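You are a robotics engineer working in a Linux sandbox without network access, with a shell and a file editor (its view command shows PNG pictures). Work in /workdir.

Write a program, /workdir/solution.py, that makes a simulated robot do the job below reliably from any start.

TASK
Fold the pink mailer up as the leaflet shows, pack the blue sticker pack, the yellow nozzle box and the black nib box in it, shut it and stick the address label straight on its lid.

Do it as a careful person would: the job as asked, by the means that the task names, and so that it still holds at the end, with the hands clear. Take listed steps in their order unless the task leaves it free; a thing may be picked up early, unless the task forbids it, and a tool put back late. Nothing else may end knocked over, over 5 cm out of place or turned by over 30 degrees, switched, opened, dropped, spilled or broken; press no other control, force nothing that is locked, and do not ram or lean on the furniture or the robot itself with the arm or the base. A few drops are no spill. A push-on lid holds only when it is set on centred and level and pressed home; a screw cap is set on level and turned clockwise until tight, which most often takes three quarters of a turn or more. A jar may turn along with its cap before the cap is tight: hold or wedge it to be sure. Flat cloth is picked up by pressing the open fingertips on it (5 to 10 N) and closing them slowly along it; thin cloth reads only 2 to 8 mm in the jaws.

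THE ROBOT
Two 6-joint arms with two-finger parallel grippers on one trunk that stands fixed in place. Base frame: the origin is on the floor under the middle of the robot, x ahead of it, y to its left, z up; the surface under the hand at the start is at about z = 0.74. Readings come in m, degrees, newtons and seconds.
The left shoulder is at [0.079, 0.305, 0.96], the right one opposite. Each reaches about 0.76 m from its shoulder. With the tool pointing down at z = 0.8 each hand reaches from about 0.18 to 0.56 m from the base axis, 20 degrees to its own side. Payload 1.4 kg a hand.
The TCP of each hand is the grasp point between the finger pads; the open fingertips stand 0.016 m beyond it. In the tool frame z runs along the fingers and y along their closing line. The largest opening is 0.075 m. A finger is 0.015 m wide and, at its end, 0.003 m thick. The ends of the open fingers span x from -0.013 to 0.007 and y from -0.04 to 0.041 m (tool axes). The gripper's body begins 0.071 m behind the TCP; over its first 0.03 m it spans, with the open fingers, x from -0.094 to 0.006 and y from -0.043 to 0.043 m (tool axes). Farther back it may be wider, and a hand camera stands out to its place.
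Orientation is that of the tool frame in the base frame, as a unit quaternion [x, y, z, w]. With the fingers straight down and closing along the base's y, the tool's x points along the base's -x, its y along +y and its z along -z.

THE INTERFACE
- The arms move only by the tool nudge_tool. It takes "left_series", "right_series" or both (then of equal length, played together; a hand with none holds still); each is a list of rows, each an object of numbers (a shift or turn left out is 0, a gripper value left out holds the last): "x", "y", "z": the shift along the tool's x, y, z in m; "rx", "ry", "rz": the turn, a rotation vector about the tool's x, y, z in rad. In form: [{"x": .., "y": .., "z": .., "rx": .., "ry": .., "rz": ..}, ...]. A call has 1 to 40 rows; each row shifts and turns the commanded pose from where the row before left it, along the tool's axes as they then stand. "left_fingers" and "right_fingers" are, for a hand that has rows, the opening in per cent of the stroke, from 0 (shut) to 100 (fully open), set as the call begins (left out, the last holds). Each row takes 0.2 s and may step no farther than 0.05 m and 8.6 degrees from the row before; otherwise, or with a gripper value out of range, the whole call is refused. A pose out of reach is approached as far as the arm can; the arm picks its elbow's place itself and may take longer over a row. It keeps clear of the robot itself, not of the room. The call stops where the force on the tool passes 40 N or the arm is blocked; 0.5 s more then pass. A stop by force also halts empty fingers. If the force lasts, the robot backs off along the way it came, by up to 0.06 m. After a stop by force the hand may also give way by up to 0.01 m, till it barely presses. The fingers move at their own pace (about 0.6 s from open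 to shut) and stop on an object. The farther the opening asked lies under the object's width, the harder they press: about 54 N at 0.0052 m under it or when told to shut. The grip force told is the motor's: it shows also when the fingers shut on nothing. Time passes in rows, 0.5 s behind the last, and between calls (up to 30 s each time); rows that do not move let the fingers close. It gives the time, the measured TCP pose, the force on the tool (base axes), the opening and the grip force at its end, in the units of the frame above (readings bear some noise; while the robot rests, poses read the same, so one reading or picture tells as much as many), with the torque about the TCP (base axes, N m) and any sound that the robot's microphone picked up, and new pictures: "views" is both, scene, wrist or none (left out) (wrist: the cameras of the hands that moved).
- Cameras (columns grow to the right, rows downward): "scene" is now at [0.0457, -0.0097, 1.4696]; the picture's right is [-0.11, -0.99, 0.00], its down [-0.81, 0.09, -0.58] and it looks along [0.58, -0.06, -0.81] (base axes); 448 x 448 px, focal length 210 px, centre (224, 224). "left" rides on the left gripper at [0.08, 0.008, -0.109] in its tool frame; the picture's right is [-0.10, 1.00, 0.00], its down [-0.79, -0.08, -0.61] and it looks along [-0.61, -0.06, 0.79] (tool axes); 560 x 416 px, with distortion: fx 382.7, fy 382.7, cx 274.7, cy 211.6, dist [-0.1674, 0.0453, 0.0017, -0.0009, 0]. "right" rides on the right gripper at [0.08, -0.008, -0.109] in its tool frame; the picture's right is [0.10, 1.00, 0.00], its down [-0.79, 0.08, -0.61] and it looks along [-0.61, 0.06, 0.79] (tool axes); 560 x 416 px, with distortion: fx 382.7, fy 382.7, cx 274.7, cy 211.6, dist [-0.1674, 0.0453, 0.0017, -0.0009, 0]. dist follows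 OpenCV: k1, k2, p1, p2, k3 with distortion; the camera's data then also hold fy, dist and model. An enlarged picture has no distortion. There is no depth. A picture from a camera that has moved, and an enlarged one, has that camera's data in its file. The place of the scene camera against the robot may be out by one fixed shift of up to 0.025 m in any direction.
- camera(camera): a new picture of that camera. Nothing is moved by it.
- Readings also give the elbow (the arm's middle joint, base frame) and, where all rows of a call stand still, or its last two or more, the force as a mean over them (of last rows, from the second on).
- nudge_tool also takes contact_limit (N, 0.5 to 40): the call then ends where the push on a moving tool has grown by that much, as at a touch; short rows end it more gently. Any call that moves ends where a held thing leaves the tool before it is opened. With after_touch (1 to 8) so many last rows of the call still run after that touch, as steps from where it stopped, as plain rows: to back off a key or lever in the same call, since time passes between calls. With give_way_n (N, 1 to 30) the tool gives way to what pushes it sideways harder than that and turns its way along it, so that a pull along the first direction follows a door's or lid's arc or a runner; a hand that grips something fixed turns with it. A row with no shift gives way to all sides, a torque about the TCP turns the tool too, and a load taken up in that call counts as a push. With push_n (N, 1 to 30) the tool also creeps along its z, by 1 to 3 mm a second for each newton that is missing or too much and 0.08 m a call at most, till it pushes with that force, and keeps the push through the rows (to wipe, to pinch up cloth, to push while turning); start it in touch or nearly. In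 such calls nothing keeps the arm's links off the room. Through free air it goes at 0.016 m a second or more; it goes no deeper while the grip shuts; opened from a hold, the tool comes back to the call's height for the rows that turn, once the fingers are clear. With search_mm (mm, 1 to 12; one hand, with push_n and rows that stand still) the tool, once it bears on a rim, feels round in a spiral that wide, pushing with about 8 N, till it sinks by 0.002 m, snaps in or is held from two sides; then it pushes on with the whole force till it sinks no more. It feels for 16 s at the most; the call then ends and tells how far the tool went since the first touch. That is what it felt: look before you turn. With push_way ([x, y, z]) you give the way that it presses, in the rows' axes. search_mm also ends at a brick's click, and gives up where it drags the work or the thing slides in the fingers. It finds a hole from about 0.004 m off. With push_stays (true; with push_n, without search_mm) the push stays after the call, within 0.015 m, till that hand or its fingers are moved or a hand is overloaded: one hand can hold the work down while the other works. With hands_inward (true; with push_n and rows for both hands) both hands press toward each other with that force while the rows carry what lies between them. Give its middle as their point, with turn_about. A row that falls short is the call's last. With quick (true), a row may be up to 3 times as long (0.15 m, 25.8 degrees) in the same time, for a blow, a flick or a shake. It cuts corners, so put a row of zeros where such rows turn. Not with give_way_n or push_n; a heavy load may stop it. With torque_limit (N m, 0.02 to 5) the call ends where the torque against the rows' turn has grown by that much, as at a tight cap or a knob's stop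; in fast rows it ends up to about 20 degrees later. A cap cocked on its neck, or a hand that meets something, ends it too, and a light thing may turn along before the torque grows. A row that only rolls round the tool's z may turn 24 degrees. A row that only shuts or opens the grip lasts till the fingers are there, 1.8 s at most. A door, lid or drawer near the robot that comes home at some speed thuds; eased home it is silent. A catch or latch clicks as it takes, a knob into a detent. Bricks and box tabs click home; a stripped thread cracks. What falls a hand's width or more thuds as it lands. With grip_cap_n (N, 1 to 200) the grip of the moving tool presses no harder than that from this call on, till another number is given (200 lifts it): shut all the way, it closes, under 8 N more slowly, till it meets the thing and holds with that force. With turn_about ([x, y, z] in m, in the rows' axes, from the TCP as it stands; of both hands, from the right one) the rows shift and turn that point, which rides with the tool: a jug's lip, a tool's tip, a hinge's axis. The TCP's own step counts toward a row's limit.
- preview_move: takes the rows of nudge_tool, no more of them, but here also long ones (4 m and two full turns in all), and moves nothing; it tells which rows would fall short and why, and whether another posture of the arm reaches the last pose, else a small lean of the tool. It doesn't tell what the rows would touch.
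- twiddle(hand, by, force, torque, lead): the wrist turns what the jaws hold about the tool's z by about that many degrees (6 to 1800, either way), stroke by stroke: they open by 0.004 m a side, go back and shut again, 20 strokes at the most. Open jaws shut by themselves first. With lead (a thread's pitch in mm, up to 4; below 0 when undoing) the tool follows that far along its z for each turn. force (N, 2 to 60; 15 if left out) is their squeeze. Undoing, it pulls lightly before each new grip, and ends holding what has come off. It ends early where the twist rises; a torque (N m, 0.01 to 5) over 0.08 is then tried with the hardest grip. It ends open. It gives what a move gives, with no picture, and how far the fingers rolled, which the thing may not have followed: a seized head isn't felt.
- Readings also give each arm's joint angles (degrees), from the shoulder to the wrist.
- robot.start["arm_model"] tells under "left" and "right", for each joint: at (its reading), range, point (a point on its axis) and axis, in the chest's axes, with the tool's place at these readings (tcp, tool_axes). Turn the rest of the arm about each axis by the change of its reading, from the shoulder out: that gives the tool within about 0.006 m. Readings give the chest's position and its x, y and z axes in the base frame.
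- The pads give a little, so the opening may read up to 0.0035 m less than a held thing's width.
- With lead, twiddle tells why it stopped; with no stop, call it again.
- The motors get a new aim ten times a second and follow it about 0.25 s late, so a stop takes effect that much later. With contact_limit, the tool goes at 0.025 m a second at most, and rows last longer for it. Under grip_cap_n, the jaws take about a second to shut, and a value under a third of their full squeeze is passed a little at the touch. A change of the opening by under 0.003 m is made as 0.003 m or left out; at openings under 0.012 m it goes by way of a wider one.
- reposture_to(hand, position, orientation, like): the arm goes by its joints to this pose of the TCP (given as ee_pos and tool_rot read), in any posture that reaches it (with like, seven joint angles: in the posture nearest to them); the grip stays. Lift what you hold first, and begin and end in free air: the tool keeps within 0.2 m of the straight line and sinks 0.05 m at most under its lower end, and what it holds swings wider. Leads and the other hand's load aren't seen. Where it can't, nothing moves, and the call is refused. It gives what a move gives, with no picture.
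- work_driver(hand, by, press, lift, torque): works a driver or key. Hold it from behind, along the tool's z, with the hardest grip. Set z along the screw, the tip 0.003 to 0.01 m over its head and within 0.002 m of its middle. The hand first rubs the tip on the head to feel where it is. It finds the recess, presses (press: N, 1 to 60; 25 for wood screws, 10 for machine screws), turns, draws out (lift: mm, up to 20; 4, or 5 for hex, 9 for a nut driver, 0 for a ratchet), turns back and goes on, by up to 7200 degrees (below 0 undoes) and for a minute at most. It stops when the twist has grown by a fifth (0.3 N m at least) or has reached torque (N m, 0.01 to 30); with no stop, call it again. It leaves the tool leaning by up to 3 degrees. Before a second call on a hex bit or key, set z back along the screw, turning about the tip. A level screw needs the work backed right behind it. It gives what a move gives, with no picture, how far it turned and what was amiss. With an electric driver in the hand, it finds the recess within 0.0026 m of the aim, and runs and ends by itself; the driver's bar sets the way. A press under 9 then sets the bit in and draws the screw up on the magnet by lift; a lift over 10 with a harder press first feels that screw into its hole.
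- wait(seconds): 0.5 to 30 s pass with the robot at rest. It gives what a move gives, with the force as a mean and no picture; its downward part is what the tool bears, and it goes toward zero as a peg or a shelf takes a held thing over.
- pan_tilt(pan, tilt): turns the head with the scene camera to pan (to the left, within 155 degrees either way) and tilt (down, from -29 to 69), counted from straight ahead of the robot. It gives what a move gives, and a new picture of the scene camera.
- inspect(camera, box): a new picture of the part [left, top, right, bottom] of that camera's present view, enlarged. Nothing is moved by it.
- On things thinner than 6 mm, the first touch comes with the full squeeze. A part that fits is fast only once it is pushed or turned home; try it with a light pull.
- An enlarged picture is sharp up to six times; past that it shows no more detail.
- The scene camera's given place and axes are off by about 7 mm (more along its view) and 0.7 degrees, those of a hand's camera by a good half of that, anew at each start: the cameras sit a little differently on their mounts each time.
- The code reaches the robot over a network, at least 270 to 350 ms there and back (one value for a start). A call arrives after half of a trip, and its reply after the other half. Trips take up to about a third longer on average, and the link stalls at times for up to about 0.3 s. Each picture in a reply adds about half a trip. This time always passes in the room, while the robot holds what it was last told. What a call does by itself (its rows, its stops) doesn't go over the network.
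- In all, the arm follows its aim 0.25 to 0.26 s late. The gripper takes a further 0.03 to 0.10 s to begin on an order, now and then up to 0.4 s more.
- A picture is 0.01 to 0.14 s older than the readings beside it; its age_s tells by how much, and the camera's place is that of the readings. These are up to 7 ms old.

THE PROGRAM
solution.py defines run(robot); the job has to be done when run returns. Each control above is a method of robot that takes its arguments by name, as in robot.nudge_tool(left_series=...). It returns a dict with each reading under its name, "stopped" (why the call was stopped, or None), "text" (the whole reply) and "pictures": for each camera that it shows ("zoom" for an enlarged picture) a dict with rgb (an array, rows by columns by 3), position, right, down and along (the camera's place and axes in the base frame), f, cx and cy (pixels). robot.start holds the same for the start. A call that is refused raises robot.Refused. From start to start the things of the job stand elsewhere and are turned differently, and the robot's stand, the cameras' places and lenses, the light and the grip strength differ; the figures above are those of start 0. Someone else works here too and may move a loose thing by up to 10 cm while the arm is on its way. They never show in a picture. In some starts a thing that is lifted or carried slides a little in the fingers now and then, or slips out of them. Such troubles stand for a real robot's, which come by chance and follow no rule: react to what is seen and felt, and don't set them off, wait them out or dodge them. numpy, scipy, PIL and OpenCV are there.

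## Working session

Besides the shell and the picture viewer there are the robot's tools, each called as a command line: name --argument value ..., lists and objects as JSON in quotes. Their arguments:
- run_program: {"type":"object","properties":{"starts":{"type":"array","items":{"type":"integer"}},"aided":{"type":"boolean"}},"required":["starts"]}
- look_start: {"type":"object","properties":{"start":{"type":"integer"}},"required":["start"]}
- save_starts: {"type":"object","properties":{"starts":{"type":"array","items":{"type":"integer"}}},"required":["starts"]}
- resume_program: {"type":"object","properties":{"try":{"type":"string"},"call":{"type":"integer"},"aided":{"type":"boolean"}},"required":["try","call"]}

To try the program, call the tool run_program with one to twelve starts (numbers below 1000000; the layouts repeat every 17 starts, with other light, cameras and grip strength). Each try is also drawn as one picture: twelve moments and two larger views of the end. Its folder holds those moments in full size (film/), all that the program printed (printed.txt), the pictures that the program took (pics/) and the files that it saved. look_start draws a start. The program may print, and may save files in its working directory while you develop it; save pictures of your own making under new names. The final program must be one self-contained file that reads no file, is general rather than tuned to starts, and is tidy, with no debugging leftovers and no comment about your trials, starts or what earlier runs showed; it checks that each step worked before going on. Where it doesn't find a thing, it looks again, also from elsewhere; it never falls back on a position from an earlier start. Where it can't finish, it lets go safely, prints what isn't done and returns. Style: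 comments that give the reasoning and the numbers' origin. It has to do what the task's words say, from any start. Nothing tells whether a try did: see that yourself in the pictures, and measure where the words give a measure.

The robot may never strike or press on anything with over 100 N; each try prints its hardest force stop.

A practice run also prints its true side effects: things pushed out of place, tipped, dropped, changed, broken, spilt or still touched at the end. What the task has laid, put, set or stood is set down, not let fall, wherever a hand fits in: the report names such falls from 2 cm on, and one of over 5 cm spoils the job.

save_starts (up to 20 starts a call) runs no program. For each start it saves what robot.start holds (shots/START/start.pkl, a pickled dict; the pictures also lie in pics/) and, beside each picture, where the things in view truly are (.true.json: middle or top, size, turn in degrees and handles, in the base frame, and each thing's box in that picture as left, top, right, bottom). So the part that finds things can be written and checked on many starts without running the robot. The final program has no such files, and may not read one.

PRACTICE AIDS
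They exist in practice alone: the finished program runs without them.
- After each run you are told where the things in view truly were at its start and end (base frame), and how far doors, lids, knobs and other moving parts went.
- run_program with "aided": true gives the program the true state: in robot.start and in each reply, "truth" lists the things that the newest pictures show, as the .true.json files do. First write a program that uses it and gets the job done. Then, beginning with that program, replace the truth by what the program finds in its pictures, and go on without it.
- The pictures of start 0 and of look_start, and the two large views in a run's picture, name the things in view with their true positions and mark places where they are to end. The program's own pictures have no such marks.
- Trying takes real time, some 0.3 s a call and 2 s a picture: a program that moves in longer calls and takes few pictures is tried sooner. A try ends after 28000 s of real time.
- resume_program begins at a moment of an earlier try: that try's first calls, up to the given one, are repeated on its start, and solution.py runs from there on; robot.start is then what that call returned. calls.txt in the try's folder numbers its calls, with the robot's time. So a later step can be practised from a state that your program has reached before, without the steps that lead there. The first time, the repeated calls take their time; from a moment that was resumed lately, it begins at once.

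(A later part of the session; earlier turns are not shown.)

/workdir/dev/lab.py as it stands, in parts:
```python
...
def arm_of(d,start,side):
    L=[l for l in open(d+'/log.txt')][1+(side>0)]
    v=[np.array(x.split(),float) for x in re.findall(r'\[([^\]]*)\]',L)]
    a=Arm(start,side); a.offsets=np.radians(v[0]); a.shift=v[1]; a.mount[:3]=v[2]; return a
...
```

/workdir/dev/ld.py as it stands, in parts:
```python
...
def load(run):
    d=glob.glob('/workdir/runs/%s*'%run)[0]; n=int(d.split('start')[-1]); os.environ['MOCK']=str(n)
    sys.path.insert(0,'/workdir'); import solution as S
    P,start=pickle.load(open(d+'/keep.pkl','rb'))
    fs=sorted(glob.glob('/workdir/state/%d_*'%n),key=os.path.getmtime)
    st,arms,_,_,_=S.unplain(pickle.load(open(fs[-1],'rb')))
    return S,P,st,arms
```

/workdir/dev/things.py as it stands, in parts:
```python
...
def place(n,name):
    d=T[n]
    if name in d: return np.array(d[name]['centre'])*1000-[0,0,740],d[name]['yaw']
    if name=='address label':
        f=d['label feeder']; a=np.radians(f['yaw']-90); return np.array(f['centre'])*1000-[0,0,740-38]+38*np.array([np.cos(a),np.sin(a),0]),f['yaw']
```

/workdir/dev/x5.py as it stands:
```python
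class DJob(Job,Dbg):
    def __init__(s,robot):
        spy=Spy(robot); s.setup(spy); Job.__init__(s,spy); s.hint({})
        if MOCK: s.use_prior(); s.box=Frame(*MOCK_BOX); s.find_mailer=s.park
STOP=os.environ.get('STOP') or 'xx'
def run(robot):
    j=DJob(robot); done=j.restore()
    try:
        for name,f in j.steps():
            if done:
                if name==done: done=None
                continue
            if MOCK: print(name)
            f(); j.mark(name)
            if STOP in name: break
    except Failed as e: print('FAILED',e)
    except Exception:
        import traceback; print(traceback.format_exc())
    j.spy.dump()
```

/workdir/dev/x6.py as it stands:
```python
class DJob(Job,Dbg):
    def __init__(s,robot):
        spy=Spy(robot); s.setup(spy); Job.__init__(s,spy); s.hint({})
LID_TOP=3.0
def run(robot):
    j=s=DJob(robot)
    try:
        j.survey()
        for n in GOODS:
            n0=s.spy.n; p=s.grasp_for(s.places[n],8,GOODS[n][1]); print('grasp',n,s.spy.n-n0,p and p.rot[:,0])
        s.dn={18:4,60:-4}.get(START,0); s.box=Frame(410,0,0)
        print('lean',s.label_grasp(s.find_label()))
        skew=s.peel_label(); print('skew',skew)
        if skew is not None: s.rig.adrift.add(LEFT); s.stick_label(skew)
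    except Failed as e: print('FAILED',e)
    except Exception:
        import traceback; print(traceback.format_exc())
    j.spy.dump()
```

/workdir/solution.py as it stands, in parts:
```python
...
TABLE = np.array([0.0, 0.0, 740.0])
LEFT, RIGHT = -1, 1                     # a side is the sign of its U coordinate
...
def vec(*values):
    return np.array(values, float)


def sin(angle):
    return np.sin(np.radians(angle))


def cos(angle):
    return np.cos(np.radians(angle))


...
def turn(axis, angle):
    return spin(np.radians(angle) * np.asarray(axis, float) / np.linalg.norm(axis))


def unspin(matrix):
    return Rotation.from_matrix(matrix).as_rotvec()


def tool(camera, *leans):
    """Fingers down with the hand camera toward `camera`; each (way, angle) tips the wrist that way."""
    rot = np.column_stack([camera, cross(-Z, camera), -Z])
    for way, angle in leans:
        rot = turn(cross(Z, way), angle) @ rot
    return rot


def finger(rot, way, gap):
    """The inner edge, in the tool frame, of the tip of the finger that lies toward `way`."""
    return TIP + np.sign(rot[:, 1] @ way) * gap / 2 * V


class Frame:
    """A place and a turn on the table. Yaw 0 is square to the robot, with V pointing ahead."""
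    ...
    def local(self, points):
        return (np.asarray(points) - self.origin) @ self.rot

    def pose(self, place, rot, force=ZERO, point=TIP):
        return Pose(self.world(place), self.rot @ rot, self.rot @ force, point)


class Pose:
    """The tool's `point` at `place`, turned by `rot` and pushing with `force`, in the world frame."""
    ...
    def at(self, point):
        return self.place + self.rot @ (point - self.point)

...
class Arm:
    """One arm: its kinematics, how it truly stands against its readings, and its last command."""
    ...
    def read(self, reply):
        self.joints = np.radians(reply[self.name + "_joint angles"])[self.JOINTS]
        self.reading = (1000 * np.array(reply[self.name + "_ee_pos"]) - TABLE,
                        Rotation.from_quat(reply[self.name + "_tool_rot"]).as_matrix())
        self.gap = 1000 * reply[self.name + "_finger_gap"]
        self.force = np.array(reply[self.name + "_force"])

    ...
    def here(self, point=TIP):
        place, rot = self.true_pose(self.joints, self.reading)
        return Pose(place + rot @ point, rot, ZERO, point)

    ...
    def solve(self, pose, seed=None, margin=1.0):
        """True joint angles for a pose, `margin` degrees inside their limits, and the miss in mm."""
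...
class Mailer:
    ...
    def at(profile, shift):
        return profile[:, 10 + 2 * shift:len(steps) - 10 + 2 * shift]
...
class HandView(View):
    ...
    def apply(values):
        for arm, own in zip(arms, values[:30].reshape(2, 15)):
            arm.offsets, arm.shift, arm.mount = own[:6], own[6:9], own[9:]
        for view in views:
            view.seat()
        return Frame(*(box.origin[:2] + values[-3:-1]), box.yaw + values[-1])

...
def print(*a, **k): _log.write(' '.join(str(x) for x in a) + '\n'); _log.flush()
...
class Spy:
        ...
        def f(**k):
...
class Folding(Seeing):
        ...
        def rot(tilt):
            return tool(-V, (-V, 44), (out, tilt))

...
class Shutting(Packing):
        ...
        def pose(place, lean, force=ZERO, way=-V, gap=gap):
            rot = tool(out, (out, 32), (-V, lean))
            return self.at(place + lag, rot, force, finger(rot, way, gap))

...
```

```bash
cd /workdir && cat > dev/lab2.py <<'E'
import pickle,sys,os,re,numpy as np
os.environ['MOCK']='0'; sys.path.insert(0,'/workdir')
from solution import *
exec(open('dev/lab.py').read().split('def fit')[0].split('minimize\n')[1])
for run,n,x,y,yaw in (('065_start27',28,461,356.7,-34),('065_start60',27,352,338,-15),('065_start18',30,401,444,12.4)):
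    d='runs/'+run; P,start=pickle.load(open(d+'/keep.pkl','rb')); a=arm_of(d,start,LEFT); f=Frame(x,y,yaw); print(run)
    p=1000*np.array(start['left_ee_pos']); q=Rotation.from_quat(start['left_tool_rot'])
    for c in pickle.load(open(d+'/calls.pkl','rb')):
        if c['name']!='nudge_tool': continue
        for row in c['k'].get('left_series',[]):
            p=p+q.apply([row['x'],row['y'],row['z']])*1000; q=q*Rotation.from_rotvec([row['rx'],row['ry'],row['rz']])
        if n<=c['n']<n+6:
            a.read(c['r']); h=a.here(); lo=finger(h.rot,-f.rot[:,1],a.gap); up=finger(h.rot,f.rot[:,1],a.gap)
            print(c['n'],'lo',f.local(h.at(lo)),'up',f.local(h.at(up)),'r-c',a.reading[0]+TABLE-p,np.degrees(unspin(a.reading[1]@q.as_matrix().T)),'F',f.rot.T@a.force,'T',c['r']['left_wrist_torque'],'q',np.degrees(a.joints).round())
E
python3 dev/lab2.py; grep -n "FINGER\|finger" dev/*.py | grep -v "x[0-9]\|dbg\|lab" | head -8 | cut -c1-260
```

```text
065_start27
28 lo [  1.1 -40.9 136.9] up [ -8.6  -9.6 159.8] r-c [-1.5  1.3  1.3] [-0.1  0.2  0.3] F [-0.2 -0.5  0.4] T [-0.01, 0.04, -0.01] q [ -12.   -1.  134.   16.   74. -114.]
29 lo [  1.6 -59.3 100.2] up [ -8.8 -28.3 123.3] r-c [0.9 0.3 0.5] [-0.  -0.2  0.1] F [ 0.7 -0.5  2.5] T [-0.05, 0.08, -0.07] q [ -16.    2.  141.    8.   72. -116.]
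30 lo [  3.  -40.3  61. ] up [-6.8 -8.4 83.2] r-c [-6.6  2.7 -1.7] [0.1 1.5 0.9] F [ 4.9 -8.  12.5] T [-0.21, 0.35, -0.22] q [ -12.   12.  141.   -2.   75. -114.]
31 lo [  0.7 -20.6  86.1] up [ -8.3  11.  109.1] r-c [-1.2  1.4 -1.3] [-0.   0.1 -0. ] F [-0.1  0.1 -2.6] T [-0.01, -0.03, 0.01] q [ -10.   10.  137.    2.   75. -113.]
32 lo [  1.1 -19.7  86.7] up [ -5.2   2.4 102.7] r-c [-0.2  0.4 -0.4] [0. 0. 0.] F [ 0.5  0.1 -0.2] T [0.03, 0.02, -0.01] q [ -10.   10.  138.    1.   75. -114.]
33 lo [  0.3 -19.3  86.9] up [-2.4 -9.9 93.8] r-c [-0.5  1.1 -0.9] [0.1 0.1 0.2] F [0.8 0.6 0.5] T [-0.01, -0.02, -0.01] q [ -11.   10.  139.    1.   75. -114.]
065_start60
27 lo [  1.8 -41.4 135.4] up [  1.2  -8.6 158.3] r-c [-0.9  1.   1. ] [-0. -0.  0.] F [1.2 0.3 0.8] T [-0.03, 0.05, 0.01] q [ -11.  -32.  154.   20.   73. -107.]
28 lo [  0.3 -60.6 100.3] up [  0.2 -27.7 123.2] r-c [0.3 0.1 0.9] [-0.  0. -0.] F [ 0.9 -0.8  1.6] T [-0.02, 0.06, 0.02] q [ -15.  -31.  163.   13.   70. -112.]
29 lo [  0.3 -35.6  61. ] up [ 0.4 -2.9 84. ] r-c [-0.8  0.3 -0.4] [ 0.3 -0.3  0.1] F [-0.4 -2.4  1.2] T [0.0, -0.04, -0.01] q [ -11.  -13.  166.  -10.   72. -108.]
30 lo [  0.8 -23.2  84.3] up [  0.7   9.4 107.5] r-c [ 0.4 -0.5  0.5] [-0.2 -0.5  0. ] F [-0.9 -0.4 -1.6] T [-0.03, -0.05, -0.04] q [  -9.  -17.  161.   -1.   73. -106.]
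31 lo [  1.4 -25.   83.6] up [ 1.4 -2.1 99.5] r-c [-0.6 -0.8 -0. ] [-0.2  0.   0. ] F [-0.1  0.5 -1. ] T [0.0, 0.01, 0.03] q [ -10.  -18.  162.   -1.   73. -107.]
32 lo [  1.5 -24.8  84.2] up [  1.5 -15.   91. ] r-c [-1.5 -0.7 -0.2] [-0.2  0.1  0.1] F [ 0.5  0.6 -2.3] T [0.02, -0.06, 0.01] q [ -11.  -18.  164.   -2.   72. -108.]
065_start18
30 lo [  0.2 -43.7 135.5] up [ -0.4 -10.7 158.2] r-c [-1.1  0.9  1.5] [0.  0.2 0.5] F [-0.4  0.5  1.2] T [0.0, 0.02, 0.03] q [-17. -11. 143.  12.  88. -94.]
31 lo [ -1.9 -60.7 100.2] up [ -2.6 -27.7 122.9] r-c [-0.4  1.1  1.1] [0.1 0.1 0.5] F [0.5 0.3 1.8] T [-0.01, 0.04, 0.03] q [-18.  -9. 151.   2.  88. -95.]
32 lo [ -1.9 -35.1  60.7] up [-2.4 -2.2 83.5] r-c [-0.5  0.7 -0.2] [ 0.1 -0.1  0.2] F [ 0.5 -2.2  1. ] T [-0.02, 0.01, 0.03] q [-18.   6. 150. -12.  88. -94.]
33 lo [ -1.8 -17.7  87.7] up [ -2.1  15.2 110.5] r-c [-0.6  0.3 -0.2] [ 0.1 -0.   0. ] F [ 1.  -2.6  0.2] T [-0.01, -0.03, -0.02] q [-17.   3. 144.  -3.  88. -94.]
34 lo [ -1.8 -17.9  87.2] up [ -2.    4.3 102.6] r-c [-0.7  0.3 -0.6] [ 0.1 -0.1  0. ] F [ 0.1  2.8 -1.7] T [-0.02, 0.01, 0.0] q [-18.   3. 146.  -5.  88. -94.]
35 lo [ -1.9 -18.7  86.1] up [-2.  -7.2 94. ] r-c [-1.3  0.3 -1.6] [-0.1  0.1  0.1] F [ 0.7  1.6 -1.1] T [0.0, 0.01, -0.03] q [-18.   2. 147.  -6.  88. -94.]
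dev/cl.py:9:                print(c['n'],'t%.1f'%r['t'],sd[0],len(k[sd+'_series']),'rows ask',round(k.get(sd+'_fingers',-1.3)*.75),k.get('grip_cap_n',''),'pos',1000*np.array(r[sd+'_ee_pos'])-[0,0,740],'F',np.array(r[sd+'_force']),'gap %.1f'%(1000*r[sd+'_finger
dev/cpl.py:5:    a=A[side]; p=box.pose(vec(*place),rot,ZERO,finger(rot,-inward,64)); q,m=a.solve(p,a.home); P,X=a.chain(q)[2:]
dev/e6.py:50:        oi=fin(R,V,b.last[h+'_finger_gap']*1000); p=b.tip(h,oi); p[2]=z0+3
dev/e7.py:43:        oi=fin(R,V,b.last[h+'_finger_gap']*1000); p=b.tip(h,oi); p[2]=z0+3
dev/h_lid_050.py:15:        """The hand reaches in from the side, under the tuck, with a finger before and behind the lid."""
dev/h_lid_050.py:22:        point, hold = finger(rot, -V, gap), self.beside_lid(-side, (-side * 62, 64, 187))
dev/h_lid_050.py:79:        """One hand stands behind the box; the other's fingertip bends the tuck in past the front wall."""
dev/lib0.py:38:                if h in fing: args[h+'_fingers']=fing[h]
```

```bash
cd /workdir && sed -n 1,6p dev/mock.py | cut -c1-250; grep -n "TRUNK" -r dev/*.py | head -3 | cut -c1-300; cat > dev/ik.py <<'E'
import pickle,sys,os,re,numpy as np
os.environ['MOCK']='0'; sys.path.insert(0,'/workdir'); sys.path.insert(0,'/workdir/dev')
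from solution import *
start=pickle.load(open('shots/0/start.pkl','rb')); L=Arm(start,LEFT); R=Arm(start,RIGHT)
print(np.degrees(L.low),np.degrees(L.high))
for n in (10,12,14,9,6,2,11):
    c,y=things.place(n,'address label'); f=Frame(c[0],c[1],y+90); print(n,c[:2].round(),y+90)
    for lean in (45,35,25):
        o=[]
        for psi in (-40,-30,-20,-10,0,10,20,30):
            rot=tool(-U,(-V,lean))@turn(V,psi); p=f.pose(vec(0,-33,75),rot); q,m=L.solve(p,L.home,0)
            o.append('%d:J6 %.0f%s x%.0f'%(psi,np.degrees(q[5]),'!' if m>1 else '',p.at(-184*Z)[0]))
        print('  ',lean,*o,sep=' | ')
for lean in (45,35):
  for psi in (-30,-20,0,20,30):
    p=Frame(410,0,0).pose(vec(19,-10,100),tool(-U,(-V,lean))@turn(V,psi)); q,m=L.solve(p,L.home,0); print(lean,psi,np.degrees(q).round(),round(m,1),p.rot[:,2].round(2))
for a in (70,250):
  for lean in (0,12,24):
    cam=vec(cos(a),sin(a),0); p=Pose(vec(226,-298,13)+16*cam,tool(cam,(cam,lean))); q,m=R.solve(p,R.home,0); print(a,lean,np.degrees(q).round(),round(m,1))
E
python3 dev/ik.py
```

```text
# offline check of solution.py: reach, joint margins, hand-hand / hand-mailer / table distances
import sys,os,pickle,numpy as np
sys.path.insert(0,'/workdir/dev'); sys.path.insert(0,'/workdir')
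os.environ['MOCK']=sys.argv[1]
import solution as S, col
from scipy.spatial.transform import Rotation as Rot
dev/mock.py:10:TRUNK=[col.cyl((0,0,-700),(0,0,700),45),col.box((-50,140),(-420,420),(140,162))]
dev/mock.py:37:                near('trunk',{x:v for x,v in P[d].items() if x!='upper'},dict(enumerate(TRUNK)),h)
dev/q2.py:2:TRUNK={'a':col.cyl((0,0,-700),(0,0,700),45),'b':col.box((-50,140),(-420,420),(140,162))}
[-148.  -88.    2.  -88.    2. -118.] [173. 118. 175.  88. 178. 118.]
10 [456. 353.] -34.0
   45 -40:J6 -118! x411 -30:J6 -118! x383 -20:J6 -118! x357 -10:J6 -118! x333 0:J6 -118! x311 10:J6 -118! x294 20:J6 -118! x280 30:J6 -116 x271
   35 -40:J6 -118! x428 -30:J6 -118! x402 -20:J6 -118! x378 -10:J6 -118! x354 0:J6 -118! x334 10:J6 -118! x316 20:J6 -118! x301 30:J6 -118! x290
   25 -40:J6 -118! x447 -30:J6 -118! x424 -20:J6 -118! x401 -10:J6 -118! x379 0:J6 -118! x359 10:J6 -118! x340 20:J6 -118! x325 30:J6 -118! x312
12 [473. 385.] -28.0
   45 -40:J6 -118! x409 -30:J6 -118! x383 -20:J6 -118! x359 -10:J6 -118! x337 0:J6 -118! x319 10:J6 -118! x305 20:J6 -118! x294 30:J6 -114 x289
   35 -40:J6 -118! x427 -30:J6 -118! x403 -20:J6 -118! x381 -10:J6 -118! x360 0:J6 -118! x343 10:J6 -118! x328 20:J6 -118! x317 30:J6 -117 x309
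   25 -40:J6 -118! x447 -30:J6 -118! x426 -20:J6 -118! x406 -10:J6 -118! x387 0:J6 -118! x369 10:J6 -118! x354 20:J6 -118! x342 30:J6 -118! x332
14 [474. 411.] -27.0
   45 -40:J6 -118! x406 -30:J6 -118! x381 -20:J6 -118! x357 -10:J6 -118! x336 0:J6 -118! x319 10:J6 -118! x305 20:J6 -118! x295 30:J6 -117 x290
   35 -40:J6 -118! x425 -30:J6 -118! x401 -20:J6 -118! x380 -10:J6 -118! x360 0:J6 -118! x342 10:J6 -118! x328 20:J6 -118! x317 30:J6 -118! x311
   25 -40:J6 -118! x445 -30:J6 -118! x425 -20:J6 -118! x405 -10:J6 -118! x386 0:J6 -118! x369 10:J6 -118! x355 20:J6 -118! x343 30:J6 -118! x334
9 [372. 330.] -16.0
   45 -40:J6 -118! x272 -30:J6 -118! x250 -20:J6 -118! x231 -10:J6 -118! x216 0:J6 -111 x204 10:J6 -101! x197 20:J6 -93! x194 30:J6 -86 x195
   35 -40:J6 -118! x291 -30:J6 -118! x272 -20:J6 -118! x256 -10:J6 -118! x241 0:J6 -111 x230 10:J6 -101 x222 20:J6 -93 x218 30:J6 -86 x217
   25 -40:J6 -118! x313 -30:J6 -118! x297 -20:J6 -118! x283 -10:J6 -118! x270 0:J6 -109 x259 10:J6 -101 x251 20:J6 -93 x245 30:J6 -86 x242
6 [352. 213.] -13.0
   45 -40:J6 -117 x243 -30:J6 -102 x223 -20:J6 -91! x206 -10:J6 -81! x192 0:J6 -73 x182 10:J6 -64 x176 20:J6 -54 x175 30:J6 -43 x178
   35 -40:J6 -116 x263 -30:J6 -102 x246 -20:J6 -91 x230 -10:J6 -81 x218 0:J6 -73 x208 10:J6 -64 x202 20:J6 -55 x199 30:J6 -46 x201
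   25 -40:J6 -113 x286 -30:J6 -101 x271 -20:J6 -91 x258 -10:J6 -82 x247 0:J6 -74 x237 10:J6 -66 x231 20:J6 -57 x227 30:J6 -49 x226
2 [311. 296.] 17.0
   45 -40:J6 -94! x138 -30:J6 -77! x133 -20:J6 -64! x132 -10:J6 -53! x136 0:J6 -42 x144 10:J6 -31 x156 20:J6 -20 x172 30:J6 -9 x192
   35 -40:J6 -94! x158 -30:J6 -78! x155 -20:J6 -66! x156 -10:J6 -55 x161 0:J6 -46 x170 10:J6 -36 x182 20:J6 -26 x196 30:J6 -17 x214
   25 -40:J6 -93 x180 -30:J6 -79 x180 -20:J6 -68 x183 -10:J6 -58 x190 0:J6 -50 x199 10:J6 -41 x210 20:J6 -33 x223 30:J6 -24 x239
11 [469. 410.] 29.0
   45 -40:J6 -86 x283 -30:J6 -82 x285 -20:J6 -77 x291 -10:J6 -73 x301 0:J6 -67 x316 10:J6 -62 x335 20:J6 -54 x357 30:J6 -45 x381
   35 -40:J6 -86 x301 -30:J6 -81 x305 -20:J6 -76 x313 -10:J6 -71 x324 0:J6 -66 x340 10:J6 -61 x358 20:J6 -54 x379 30:J6 -46 x402
   25 -40:J6 -86 x321 -30:J6 -81 x328 -20:J6 -76 x338 -10:J6 -71 x350 0:J6 -66 x366 10:J6 -61 x384 20:J6 -55 x404 30:J6 -47 x425
45 -30 [ 51.  22. 131. -25. 100. -56.] 0.0 [ 0.6 -0.5 -0.6]
45 -20 [ 55.  25. 123. -13. 110. -52.] 0.0 [ 0.7 -0.3 -0.7]
45 0 [ 60.  36. 101.  16. 128. -39.] 0.0 [ 0.7  0.  -0.7]
45 20 [ 62.  57.  66.  56. 138. -21.] 0.0 [ 0.7  0.3 -0.7]
45 30 [ 61.  76.  32.  86. 141.  -9.] 0.0 [ 0.6  0.5 -0.6]
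35 -30 [ 48.  21. 124. -10.  92. -52.] 0.0 [ 0.5 -0.5 -0.7]
35 -20 [ 52.  24. 116.   2. 102. -49.] 0.0 [ 0.5 -0.3 -0.8]
35 0 [ 57.  37.  93.  29. 119. -38.] 0.0 [ 0.6  0.  -0.8]
35 20 [ 59.  59.  57.  65. 130. -24.] 0.0 [ 0.5  0.3 -0.8]
35 30 [ 60.  77.  26.  88. 133. -15.] 56.1 [ 0.5  0.5 -0.7]
70 0 [ -9.   1. 161.  18.  90. 101.] 0.0
70 12 [  4.   3. 156.  25. 101. 115.] 0.0
70 24 [ 15.  10. 150.  34. 110. 118.] 33.1
250 0 [  9.   5. 157.  18.  90. -61.] 0.0
250 12 [ -3.  -1. 161.  16.  79. -73.] 0.0
250 24 [-17.  -0. 162.  17.  66. -86.] 0.0
```

```bash
cd /workdir && cat b.sh && wc -l src/* dev/x5.py dev/x6.py dev/dbg.py && cat src/a_motion.py
```

```text
#!/bin/bash
cd /workdir; ./mk.sh src/a_*.py src/b_*.py src/c_*.py dev/dbg.py src/[d-w]_*.py dev/$1.py
   305 src/a_motion.py
    55 src/b_mailer.py
   428 src/c_eyes.py
    52 src/d_hands.py
   153 src/e_seeing.py
   332 src/f_fold.py
    96 src/g_pack.py
   126 src/h_lid.py
    88 src/i_label.py
    52 src/j_job.py
    19 dev/x5.py
    18 dev/x6.py
   129 dev/dbg.py
  1853 total
from contextlib import suppress
from functools import partial

import cv2
import numpy as np
from scipy.ndimage import map_coordinates
from scipy.optimize import least_squares
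from scipy.spatial.transform import Rotation

# All lengths are in mm, angles in degrees and forces in N. The world frame is the base frame
# lowered to the table top. The box frame has its origin under the middle of the mailer's floor,
# U to the right along the front wall, V toward the lid and Z up.
U, V, Z = np.eye(3)
ZERO = np.zeros(3)
TABLE = np.array([0.0, 0.0, 740.0])
LEFT, RIGHT = -1, 1                     # a side is the sign of its U coordinate
NAME = {LEFT: "left", RIGHT: "right"}
TIP = np.array([0.0, 0.0, 16.0])        # the fingertips in the tool frame
OPEN = 75.0


class Failed(Exception):
    """A step did not work and cannot be mended."""


def vec(*values):
    return np.array(values, float)


def sin(angle):
    return np.sin(np.radians(angle))


def cos(angle):
    return np.cos(np.radians(angle))


def wrap(angle, period=360.0):
    return (angle + period / 2) % period - period / 2


def cross(a, b):
    """The cross product along the last axis, several times quicker than numpy's for small arrays."""
    return a[..., [1, 2, 0]] * b[..., [2, 0, 1]] - a[..., [2, 0, 1]] * b[..., [1, 2, 0]]


def spin(rotvec):
    """The matrix of a rotation vector in radians."""
    return cv2.Rodrigues(np.asarray(rotvec, float))[0]


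def turn(axis, angle):
    return spin(np.radians(angle) * np.asarray(axis, float) / np.linalg.norm(axis))


def unspin(matrix):
    return Rotation.from_matrix(matrix).as_rotvec()


def tool(camera, *leans):
    """Fingers down with the hand camera toward `camera`; each (way, angle) tips the wrist that way."""
    rot = np.column_stack([camera, cross(-Z, camera), -Z])
    for way, angle in leans:
        rot = turn(cross(Z, way), angle) @ rot
    return rot


def finger(rot, way, gap):
    """The inner edge, in the tool frame, of the tip of the finger that lies toward `way`."""
    return TIP + np.sign(rot[:, 1] @ way) * gap / 2 * V


class Frame:
    """A place and a turn on the table. Yaw 0 is square to the robot, with V pointing ahead."""

    def __init__(self, x, y, yaw):
        self.origin, self.yaw = vec(x, y, 0), yaw
        self.rot = turn(Z, yaw - 90)

    def world(self, points):
        return np.asarray(points) @ self.rot.T + self.origin

    def local(self, points):
        return (np.asarray(points) - self.origin) @ self.rot

    def pose(self, place, rot, force=ZERO, point=TIP):
        return Pose(self.world(place), self.rot @ rot, self.rot @ force, point)


class Pose:
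    """The tool's `point` at `place`, turned by `rot` and pushing with `force`, in the world frame."""

    def __init__(self, place, rot, force=ZERO, point=TIP):
        self.place, self.rot, self.force, self.point = place, rot, force, point

    def at(self, point):
        return self.place + self.rot @ (point - self.point)

    def moved(self, shift=ZERO, force=ZERO):
        return Pose(self.place + shift, self.rot, force, self.point)

    def toward(self, other, share):
        start = self.at(other.point)
        return Pose(start + share * (other.place - start),
                    spin(share * unspin(other.rot @ self.rot.T)) @ self.rot,
                    self.force + share * (other.force - self.force), other.point)


class Arm:
    """One arm: its kinematics, how it truly stands against its readings, and its last command."""

    JOINTS = [0, 1, 3, 4, 5, 6]         # the third of the seven listed joints is fixed
    # N mm per radian, measured by pressing on the table. Commanding the deflection that a force
    # causes lets a soft arm push with a known force and keep its fingertip in place.
    STIFFNESS = 1000 * vec(270, 430, 270, 18, 18, 11)

    def __init__(self, start, side):
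        self.name = NAME[side]
        model = start["arm_model"][self.name]
        chest, axes = 1000 * np.array(start["chest position"]) - TABLE, np.array(start["chest axes"])
        self.home = np.radians(model["at"])[self.JOINTS]
        self.low, self.high = np.radians(model["range"])[self.JOINTS].T
        self.points = 1000 * np.array(model["point"])[self.JOINTS] @ axes + chest
        self.axes = np.array(model["axis"])[self.JOINTS] @ axes
        self.axes /= np.linalg.norm(self.axes, axis=1, keepdims=True)
        self.tcp = 1000 * np.array(model["tcp"]) @ axes + chest
        self.rot = spin(unspin((np.array(model["tool_axes"]) @ axes).T))
        self.offsets = np.zeros(6)      # true joint angles less the read ones
        self.shift = np.zeros(3)        # true place of the shoulder less the modelled one
        self.mount = np.zeros(6)        # the hand camera's error on its mount: shift, rotation vector
        self.longer = 0.0               # how much lower the fingertips touch than the camera showed
        self.read(start)
        self.rebase()

    def read(self, reply):
        self.joints = np.radians(reply[self.name + "_joint angles"])[self.JOINTS]
        self.reading = (1000 * np.array(reply[self.name + "_ee_pos"]) - TABLE,
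                        Rotation.from_quat(reply[self.name + "_tool_rot"]).as_matrix())
        self.gap = 1000 * reply[self.name + "_finger_gap"]
        self.force = np.array(reply[self.name + "_force"])

    def rebase(self):
        """After a stop the robot's command is the pose that it has reached."""
        self.command, self.aim, self.seed = self.reading, self.here(), self.joints + self.offsets

    def chain(self, joints):
        """The TCP, the tool's rotation, and a point and the axis of each joint."""
        rot, shift, points, axes = np.eye(3), ZERO, np.empty((6, 3)), np.empty((6, 3))
        for i in range(6):
            points[i], axes[i] = rot @ self.points[i] + shift, rot @ self.axes[i]
            step = spin(axes[i] * (joints[i] - self.home[i]))
            rot, shift = step @ rot, step @ (shift - points[i]) + points[i]
        return rot @ self.tcp + shift, rot @ self.rot, points, axes

    def true_pose(self, joints, reading):
        """The read pose, corrected by what the joint offsets do to the model."""
        place, rot = self.chain(joints)[:2]
        true_place, true_rot = self.chain(joints + self.offsets)[:2]
        return reading[0] + true_place - place + self.shift, true_rot @ rot.T @ reading[1]

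    def here(self, point=TIP):
        place, rot = self.true_pose(self.joints, self.reading)
        return Pose(place + rot @ point, rot, ZERO, point)

    def lengthen(self, error):
        self.longer, self.shift = self.longer + error, self.shift - error * Z
        self.aim = self.aim.moved(-error * Z, self.aim.force)

    def solve(self, pose, seed=None, margin=1.0):
        """True joint angles for a pose, `margin` degrees inside their limits, and the miss in mm."""
        joints = self.seed if seed is None else seed
        target, room = pose.at(ZERO) - self.shift, np.radians(margin)
        for _ in range(40):
            place, rot, points, axes = self.chain(joints)
            error = np.r_[target - place, 200 * unspin(pose.rot @ rot.T)]
            if np.linalg.norm(error) < 0.02:
                break
            jacobian = np.r_[cross(axes, place - points).T, 200 * axes.T]
            step = jacobian.T @ np.linalg.solve(jacobian @ jacobian.T + 50 * np.eye(6), error)
            joints = np.clip(joints + step / max(1, np.abs(step).max() / 0.4),
                             self.low + self.offsets + room, self.high + self.offsets - room)
        return joints, np.linalg.norm(error)

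    def order(self, pose):
        """The pose to command, in the robot's own terms, so that the tool truly gets to `pose`."""
        self.seed, self.miss = self.solve(pose)
        if self.miss > 1:               # at a joint's limit the search can stray; start it afresh
            self.seed, self.miss = min((self.seed, self.miss), self.solve(pose, self.home), key=lambda found: found[1])
        points, axes = self.chain(self.seed)[2:]
        bend = cross(axes, pose.place - self.shift - points) @ pose.force / self.STIFFNESS
        return self.chain(np.clip(self.seed - self.offsets + bend, self.low + 0.01, self.high - 0.01))[:2]


def as_series(rows):
    return [dict(zip(("x", "y", "z", "rx", "ry", "rz"), map(float, row))) for row in rows]


class Rig:
    """Both arms and the cameras, moved through lists of poses."""

    def __init__(self, robot):
        self.robot = robot
        self.arm = {side: Arm(robot.start, side) for side in NAME}
        self.reply = robot.start
        self.heard = ""
        self.adrift = set()             # hands whose command is only roughly known since a stop
        self.slack = {}                 # holds that a stop has undone, to be taken up before the next move

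    def take(self, reply):
        self.reply = reply
        self.heard += reply["text"]
        for arm in self.arm.values():
            arm.read(reply)
        return reply

    def rows(self, ways, step):
        """Commands for each hand along its way; the hands reach their n-th poses together."""
        commands = {side: [self.arm[side].command] for side in ways}
        for i in range(max(map(len, ways.values()))):
            legs = {side: (self.arm[side].aim, way[min(i, len(way) - 1)]) for side, way in ways.items()}
            count = 1
            for a, b in legs.values():
                length = max(np.linalg.norm(b.at(p) - a.at(p)) for p in (ZERO, b.point))
                angle = np.degrees(np.linalg.norm(unspin(b.rot @ a.rot.T)))
                # Forces are ramped by 5 N a row, so that the arm does not ring.
                count = max(count, length / step, angle / 7.5, np.linalg.norm(b.force - a.force) / 5)
            count = int(np.ceil(count - 1e-6))
            for k in range(1, count + 1):
                for side, (a, b) in legs.items():
                    commands[side].append(self.arm[side].order(a.toward(b, k / count)))
                    self.arm[side].aim = b
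        rows = {side: [] for side in ways}
        for k in range(len(commands[side]) - 1):
            legs = {side: (*c[k], c[k + 1][0] - c[k][0], unspin(c[k][1].T @ c[k + 1][1]))
                    for side, c in commands.items()}
            # A row may step 50 mm and 8.6 degrees (0.15 rad) at most.
            parts = int(max(max(np.linalg.norm(d) / 49, np.linalg.norm(w) / 0.147)
                            for _, _, d, w in legs.values())) + 1
            for side, (_, rot, shift, twist) in legs.items():
                for j in range(parts):
                    local = (rot @ spin(twist * j / parts)).T @ shift / 1000
                    rows[side].append(np.r_[local, twist] / parts)
        return rows

    def go(self, ways, step=45.0, gaps=None, hold=0, views=None, **options):
        """Move along `ways` (side: a pose or a list of them) at `step` mm a row, then rest `hold` rows.

        `gaps` (side: opening) are set as the move begins. Returns whether the move ran to its end.
        """
        slack, self.slack = {side: pose for side, pose in self.slack.items() if side not in ways}, {}
        if slack:
            self.go(slack)
        ways = {side: way if isinstance(way, list) else [way] for side, way in ways.items()}
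        rows = {side: r + [np.zeros(6)] * hold for side, r in self.rows(ways, step).items()}
        total = len(next(iter(rows.values())))
        for first in range(0, total, 40):
            call = dict(options, views=views) if views and first + 40 >= total else dict(options)
            for side, series in rows.items():
                arm, series = self.arm[side], series[first:first + 40]
                call[arm.name + "_series"] = as_series(series)
                if gaps and side in gaps:
                    call[arm.name + "_fingers"] = float(np.clip(100 * gaps[side] / OPEN, 0, 100))
                for row in series:
                    place, rot = arm.command
                    arm.command = place + rot @ (1000 * row[:3]), rot @ spin(row[3:])
            reply = self.take(self.robot.nudge_tool(**call))
            short = [side for side in NAME if reply["stopped"] or NAME[side] + " hand out of reach" in reply["text"]]
            for side in short:
                if side not in ways and self.arm[side].aim.force.any():
                    self.slack[side] = self.arm[side].aim
                self.arm[side].rebase()
                self.adrift.add(side)
            if short:
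                return False
        return True

    def anchor(self, side):
        """Tell a hand in free air its command outright. Rows are relative, so a command
        that a stop has turned by 3 degrees would be 20 mm out at the end of a long move."""
        arm = self.arm[side]
        place, rot = arm.command
        with suppress(self.robot.Refused):
            self.take(self.robot.reposture_to(hand=arm.name, position=((place + TABLE) / 1000).tolist(),
                                              orientation=Rotation.from_matrix(rot).as_quat().tolist(),
                                              like=self.reply[arm.name + "_joint angles"]))
            self.adrift.discard(side)

    def reaches(self, side, way):
        """Whether the robot, which also minds its own body, could take a hand along a way."""
        arm = self.arm[side]
        seed, commands = arm.seed, [arm.command]
        for a, b in zip([arm.aim] + way, way):
            commands += [arm.order(a.toward(b, share)) for share in (0.25, 0.5, 0.75, 1)]
        arm.seed = seed
        rows = [np.r_[rot.T @ (next_place - place) / 1000, unspin(rot.T @ next_rot)]
                for (place, rot), (next_place, next_rot) in zip(commands, commands[1:])]
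        return "short" not in self.robot.preview_move(**{arm.name + "_series": as_series(rows)})["text"]

    def move(self, side, way, step=45.0, gap=None, **options):
        return self.go({side: way}, step, None if gap is None else {side: gap}, **options)

    def grip(self, side, gap, hold=3, **options):
        """Set the opening without moving. Returns the opening reached."""
        self.move(side, self.arm[side].aim, gap=gap, hold=hold, **options)
        return self.arm[side].gap
```

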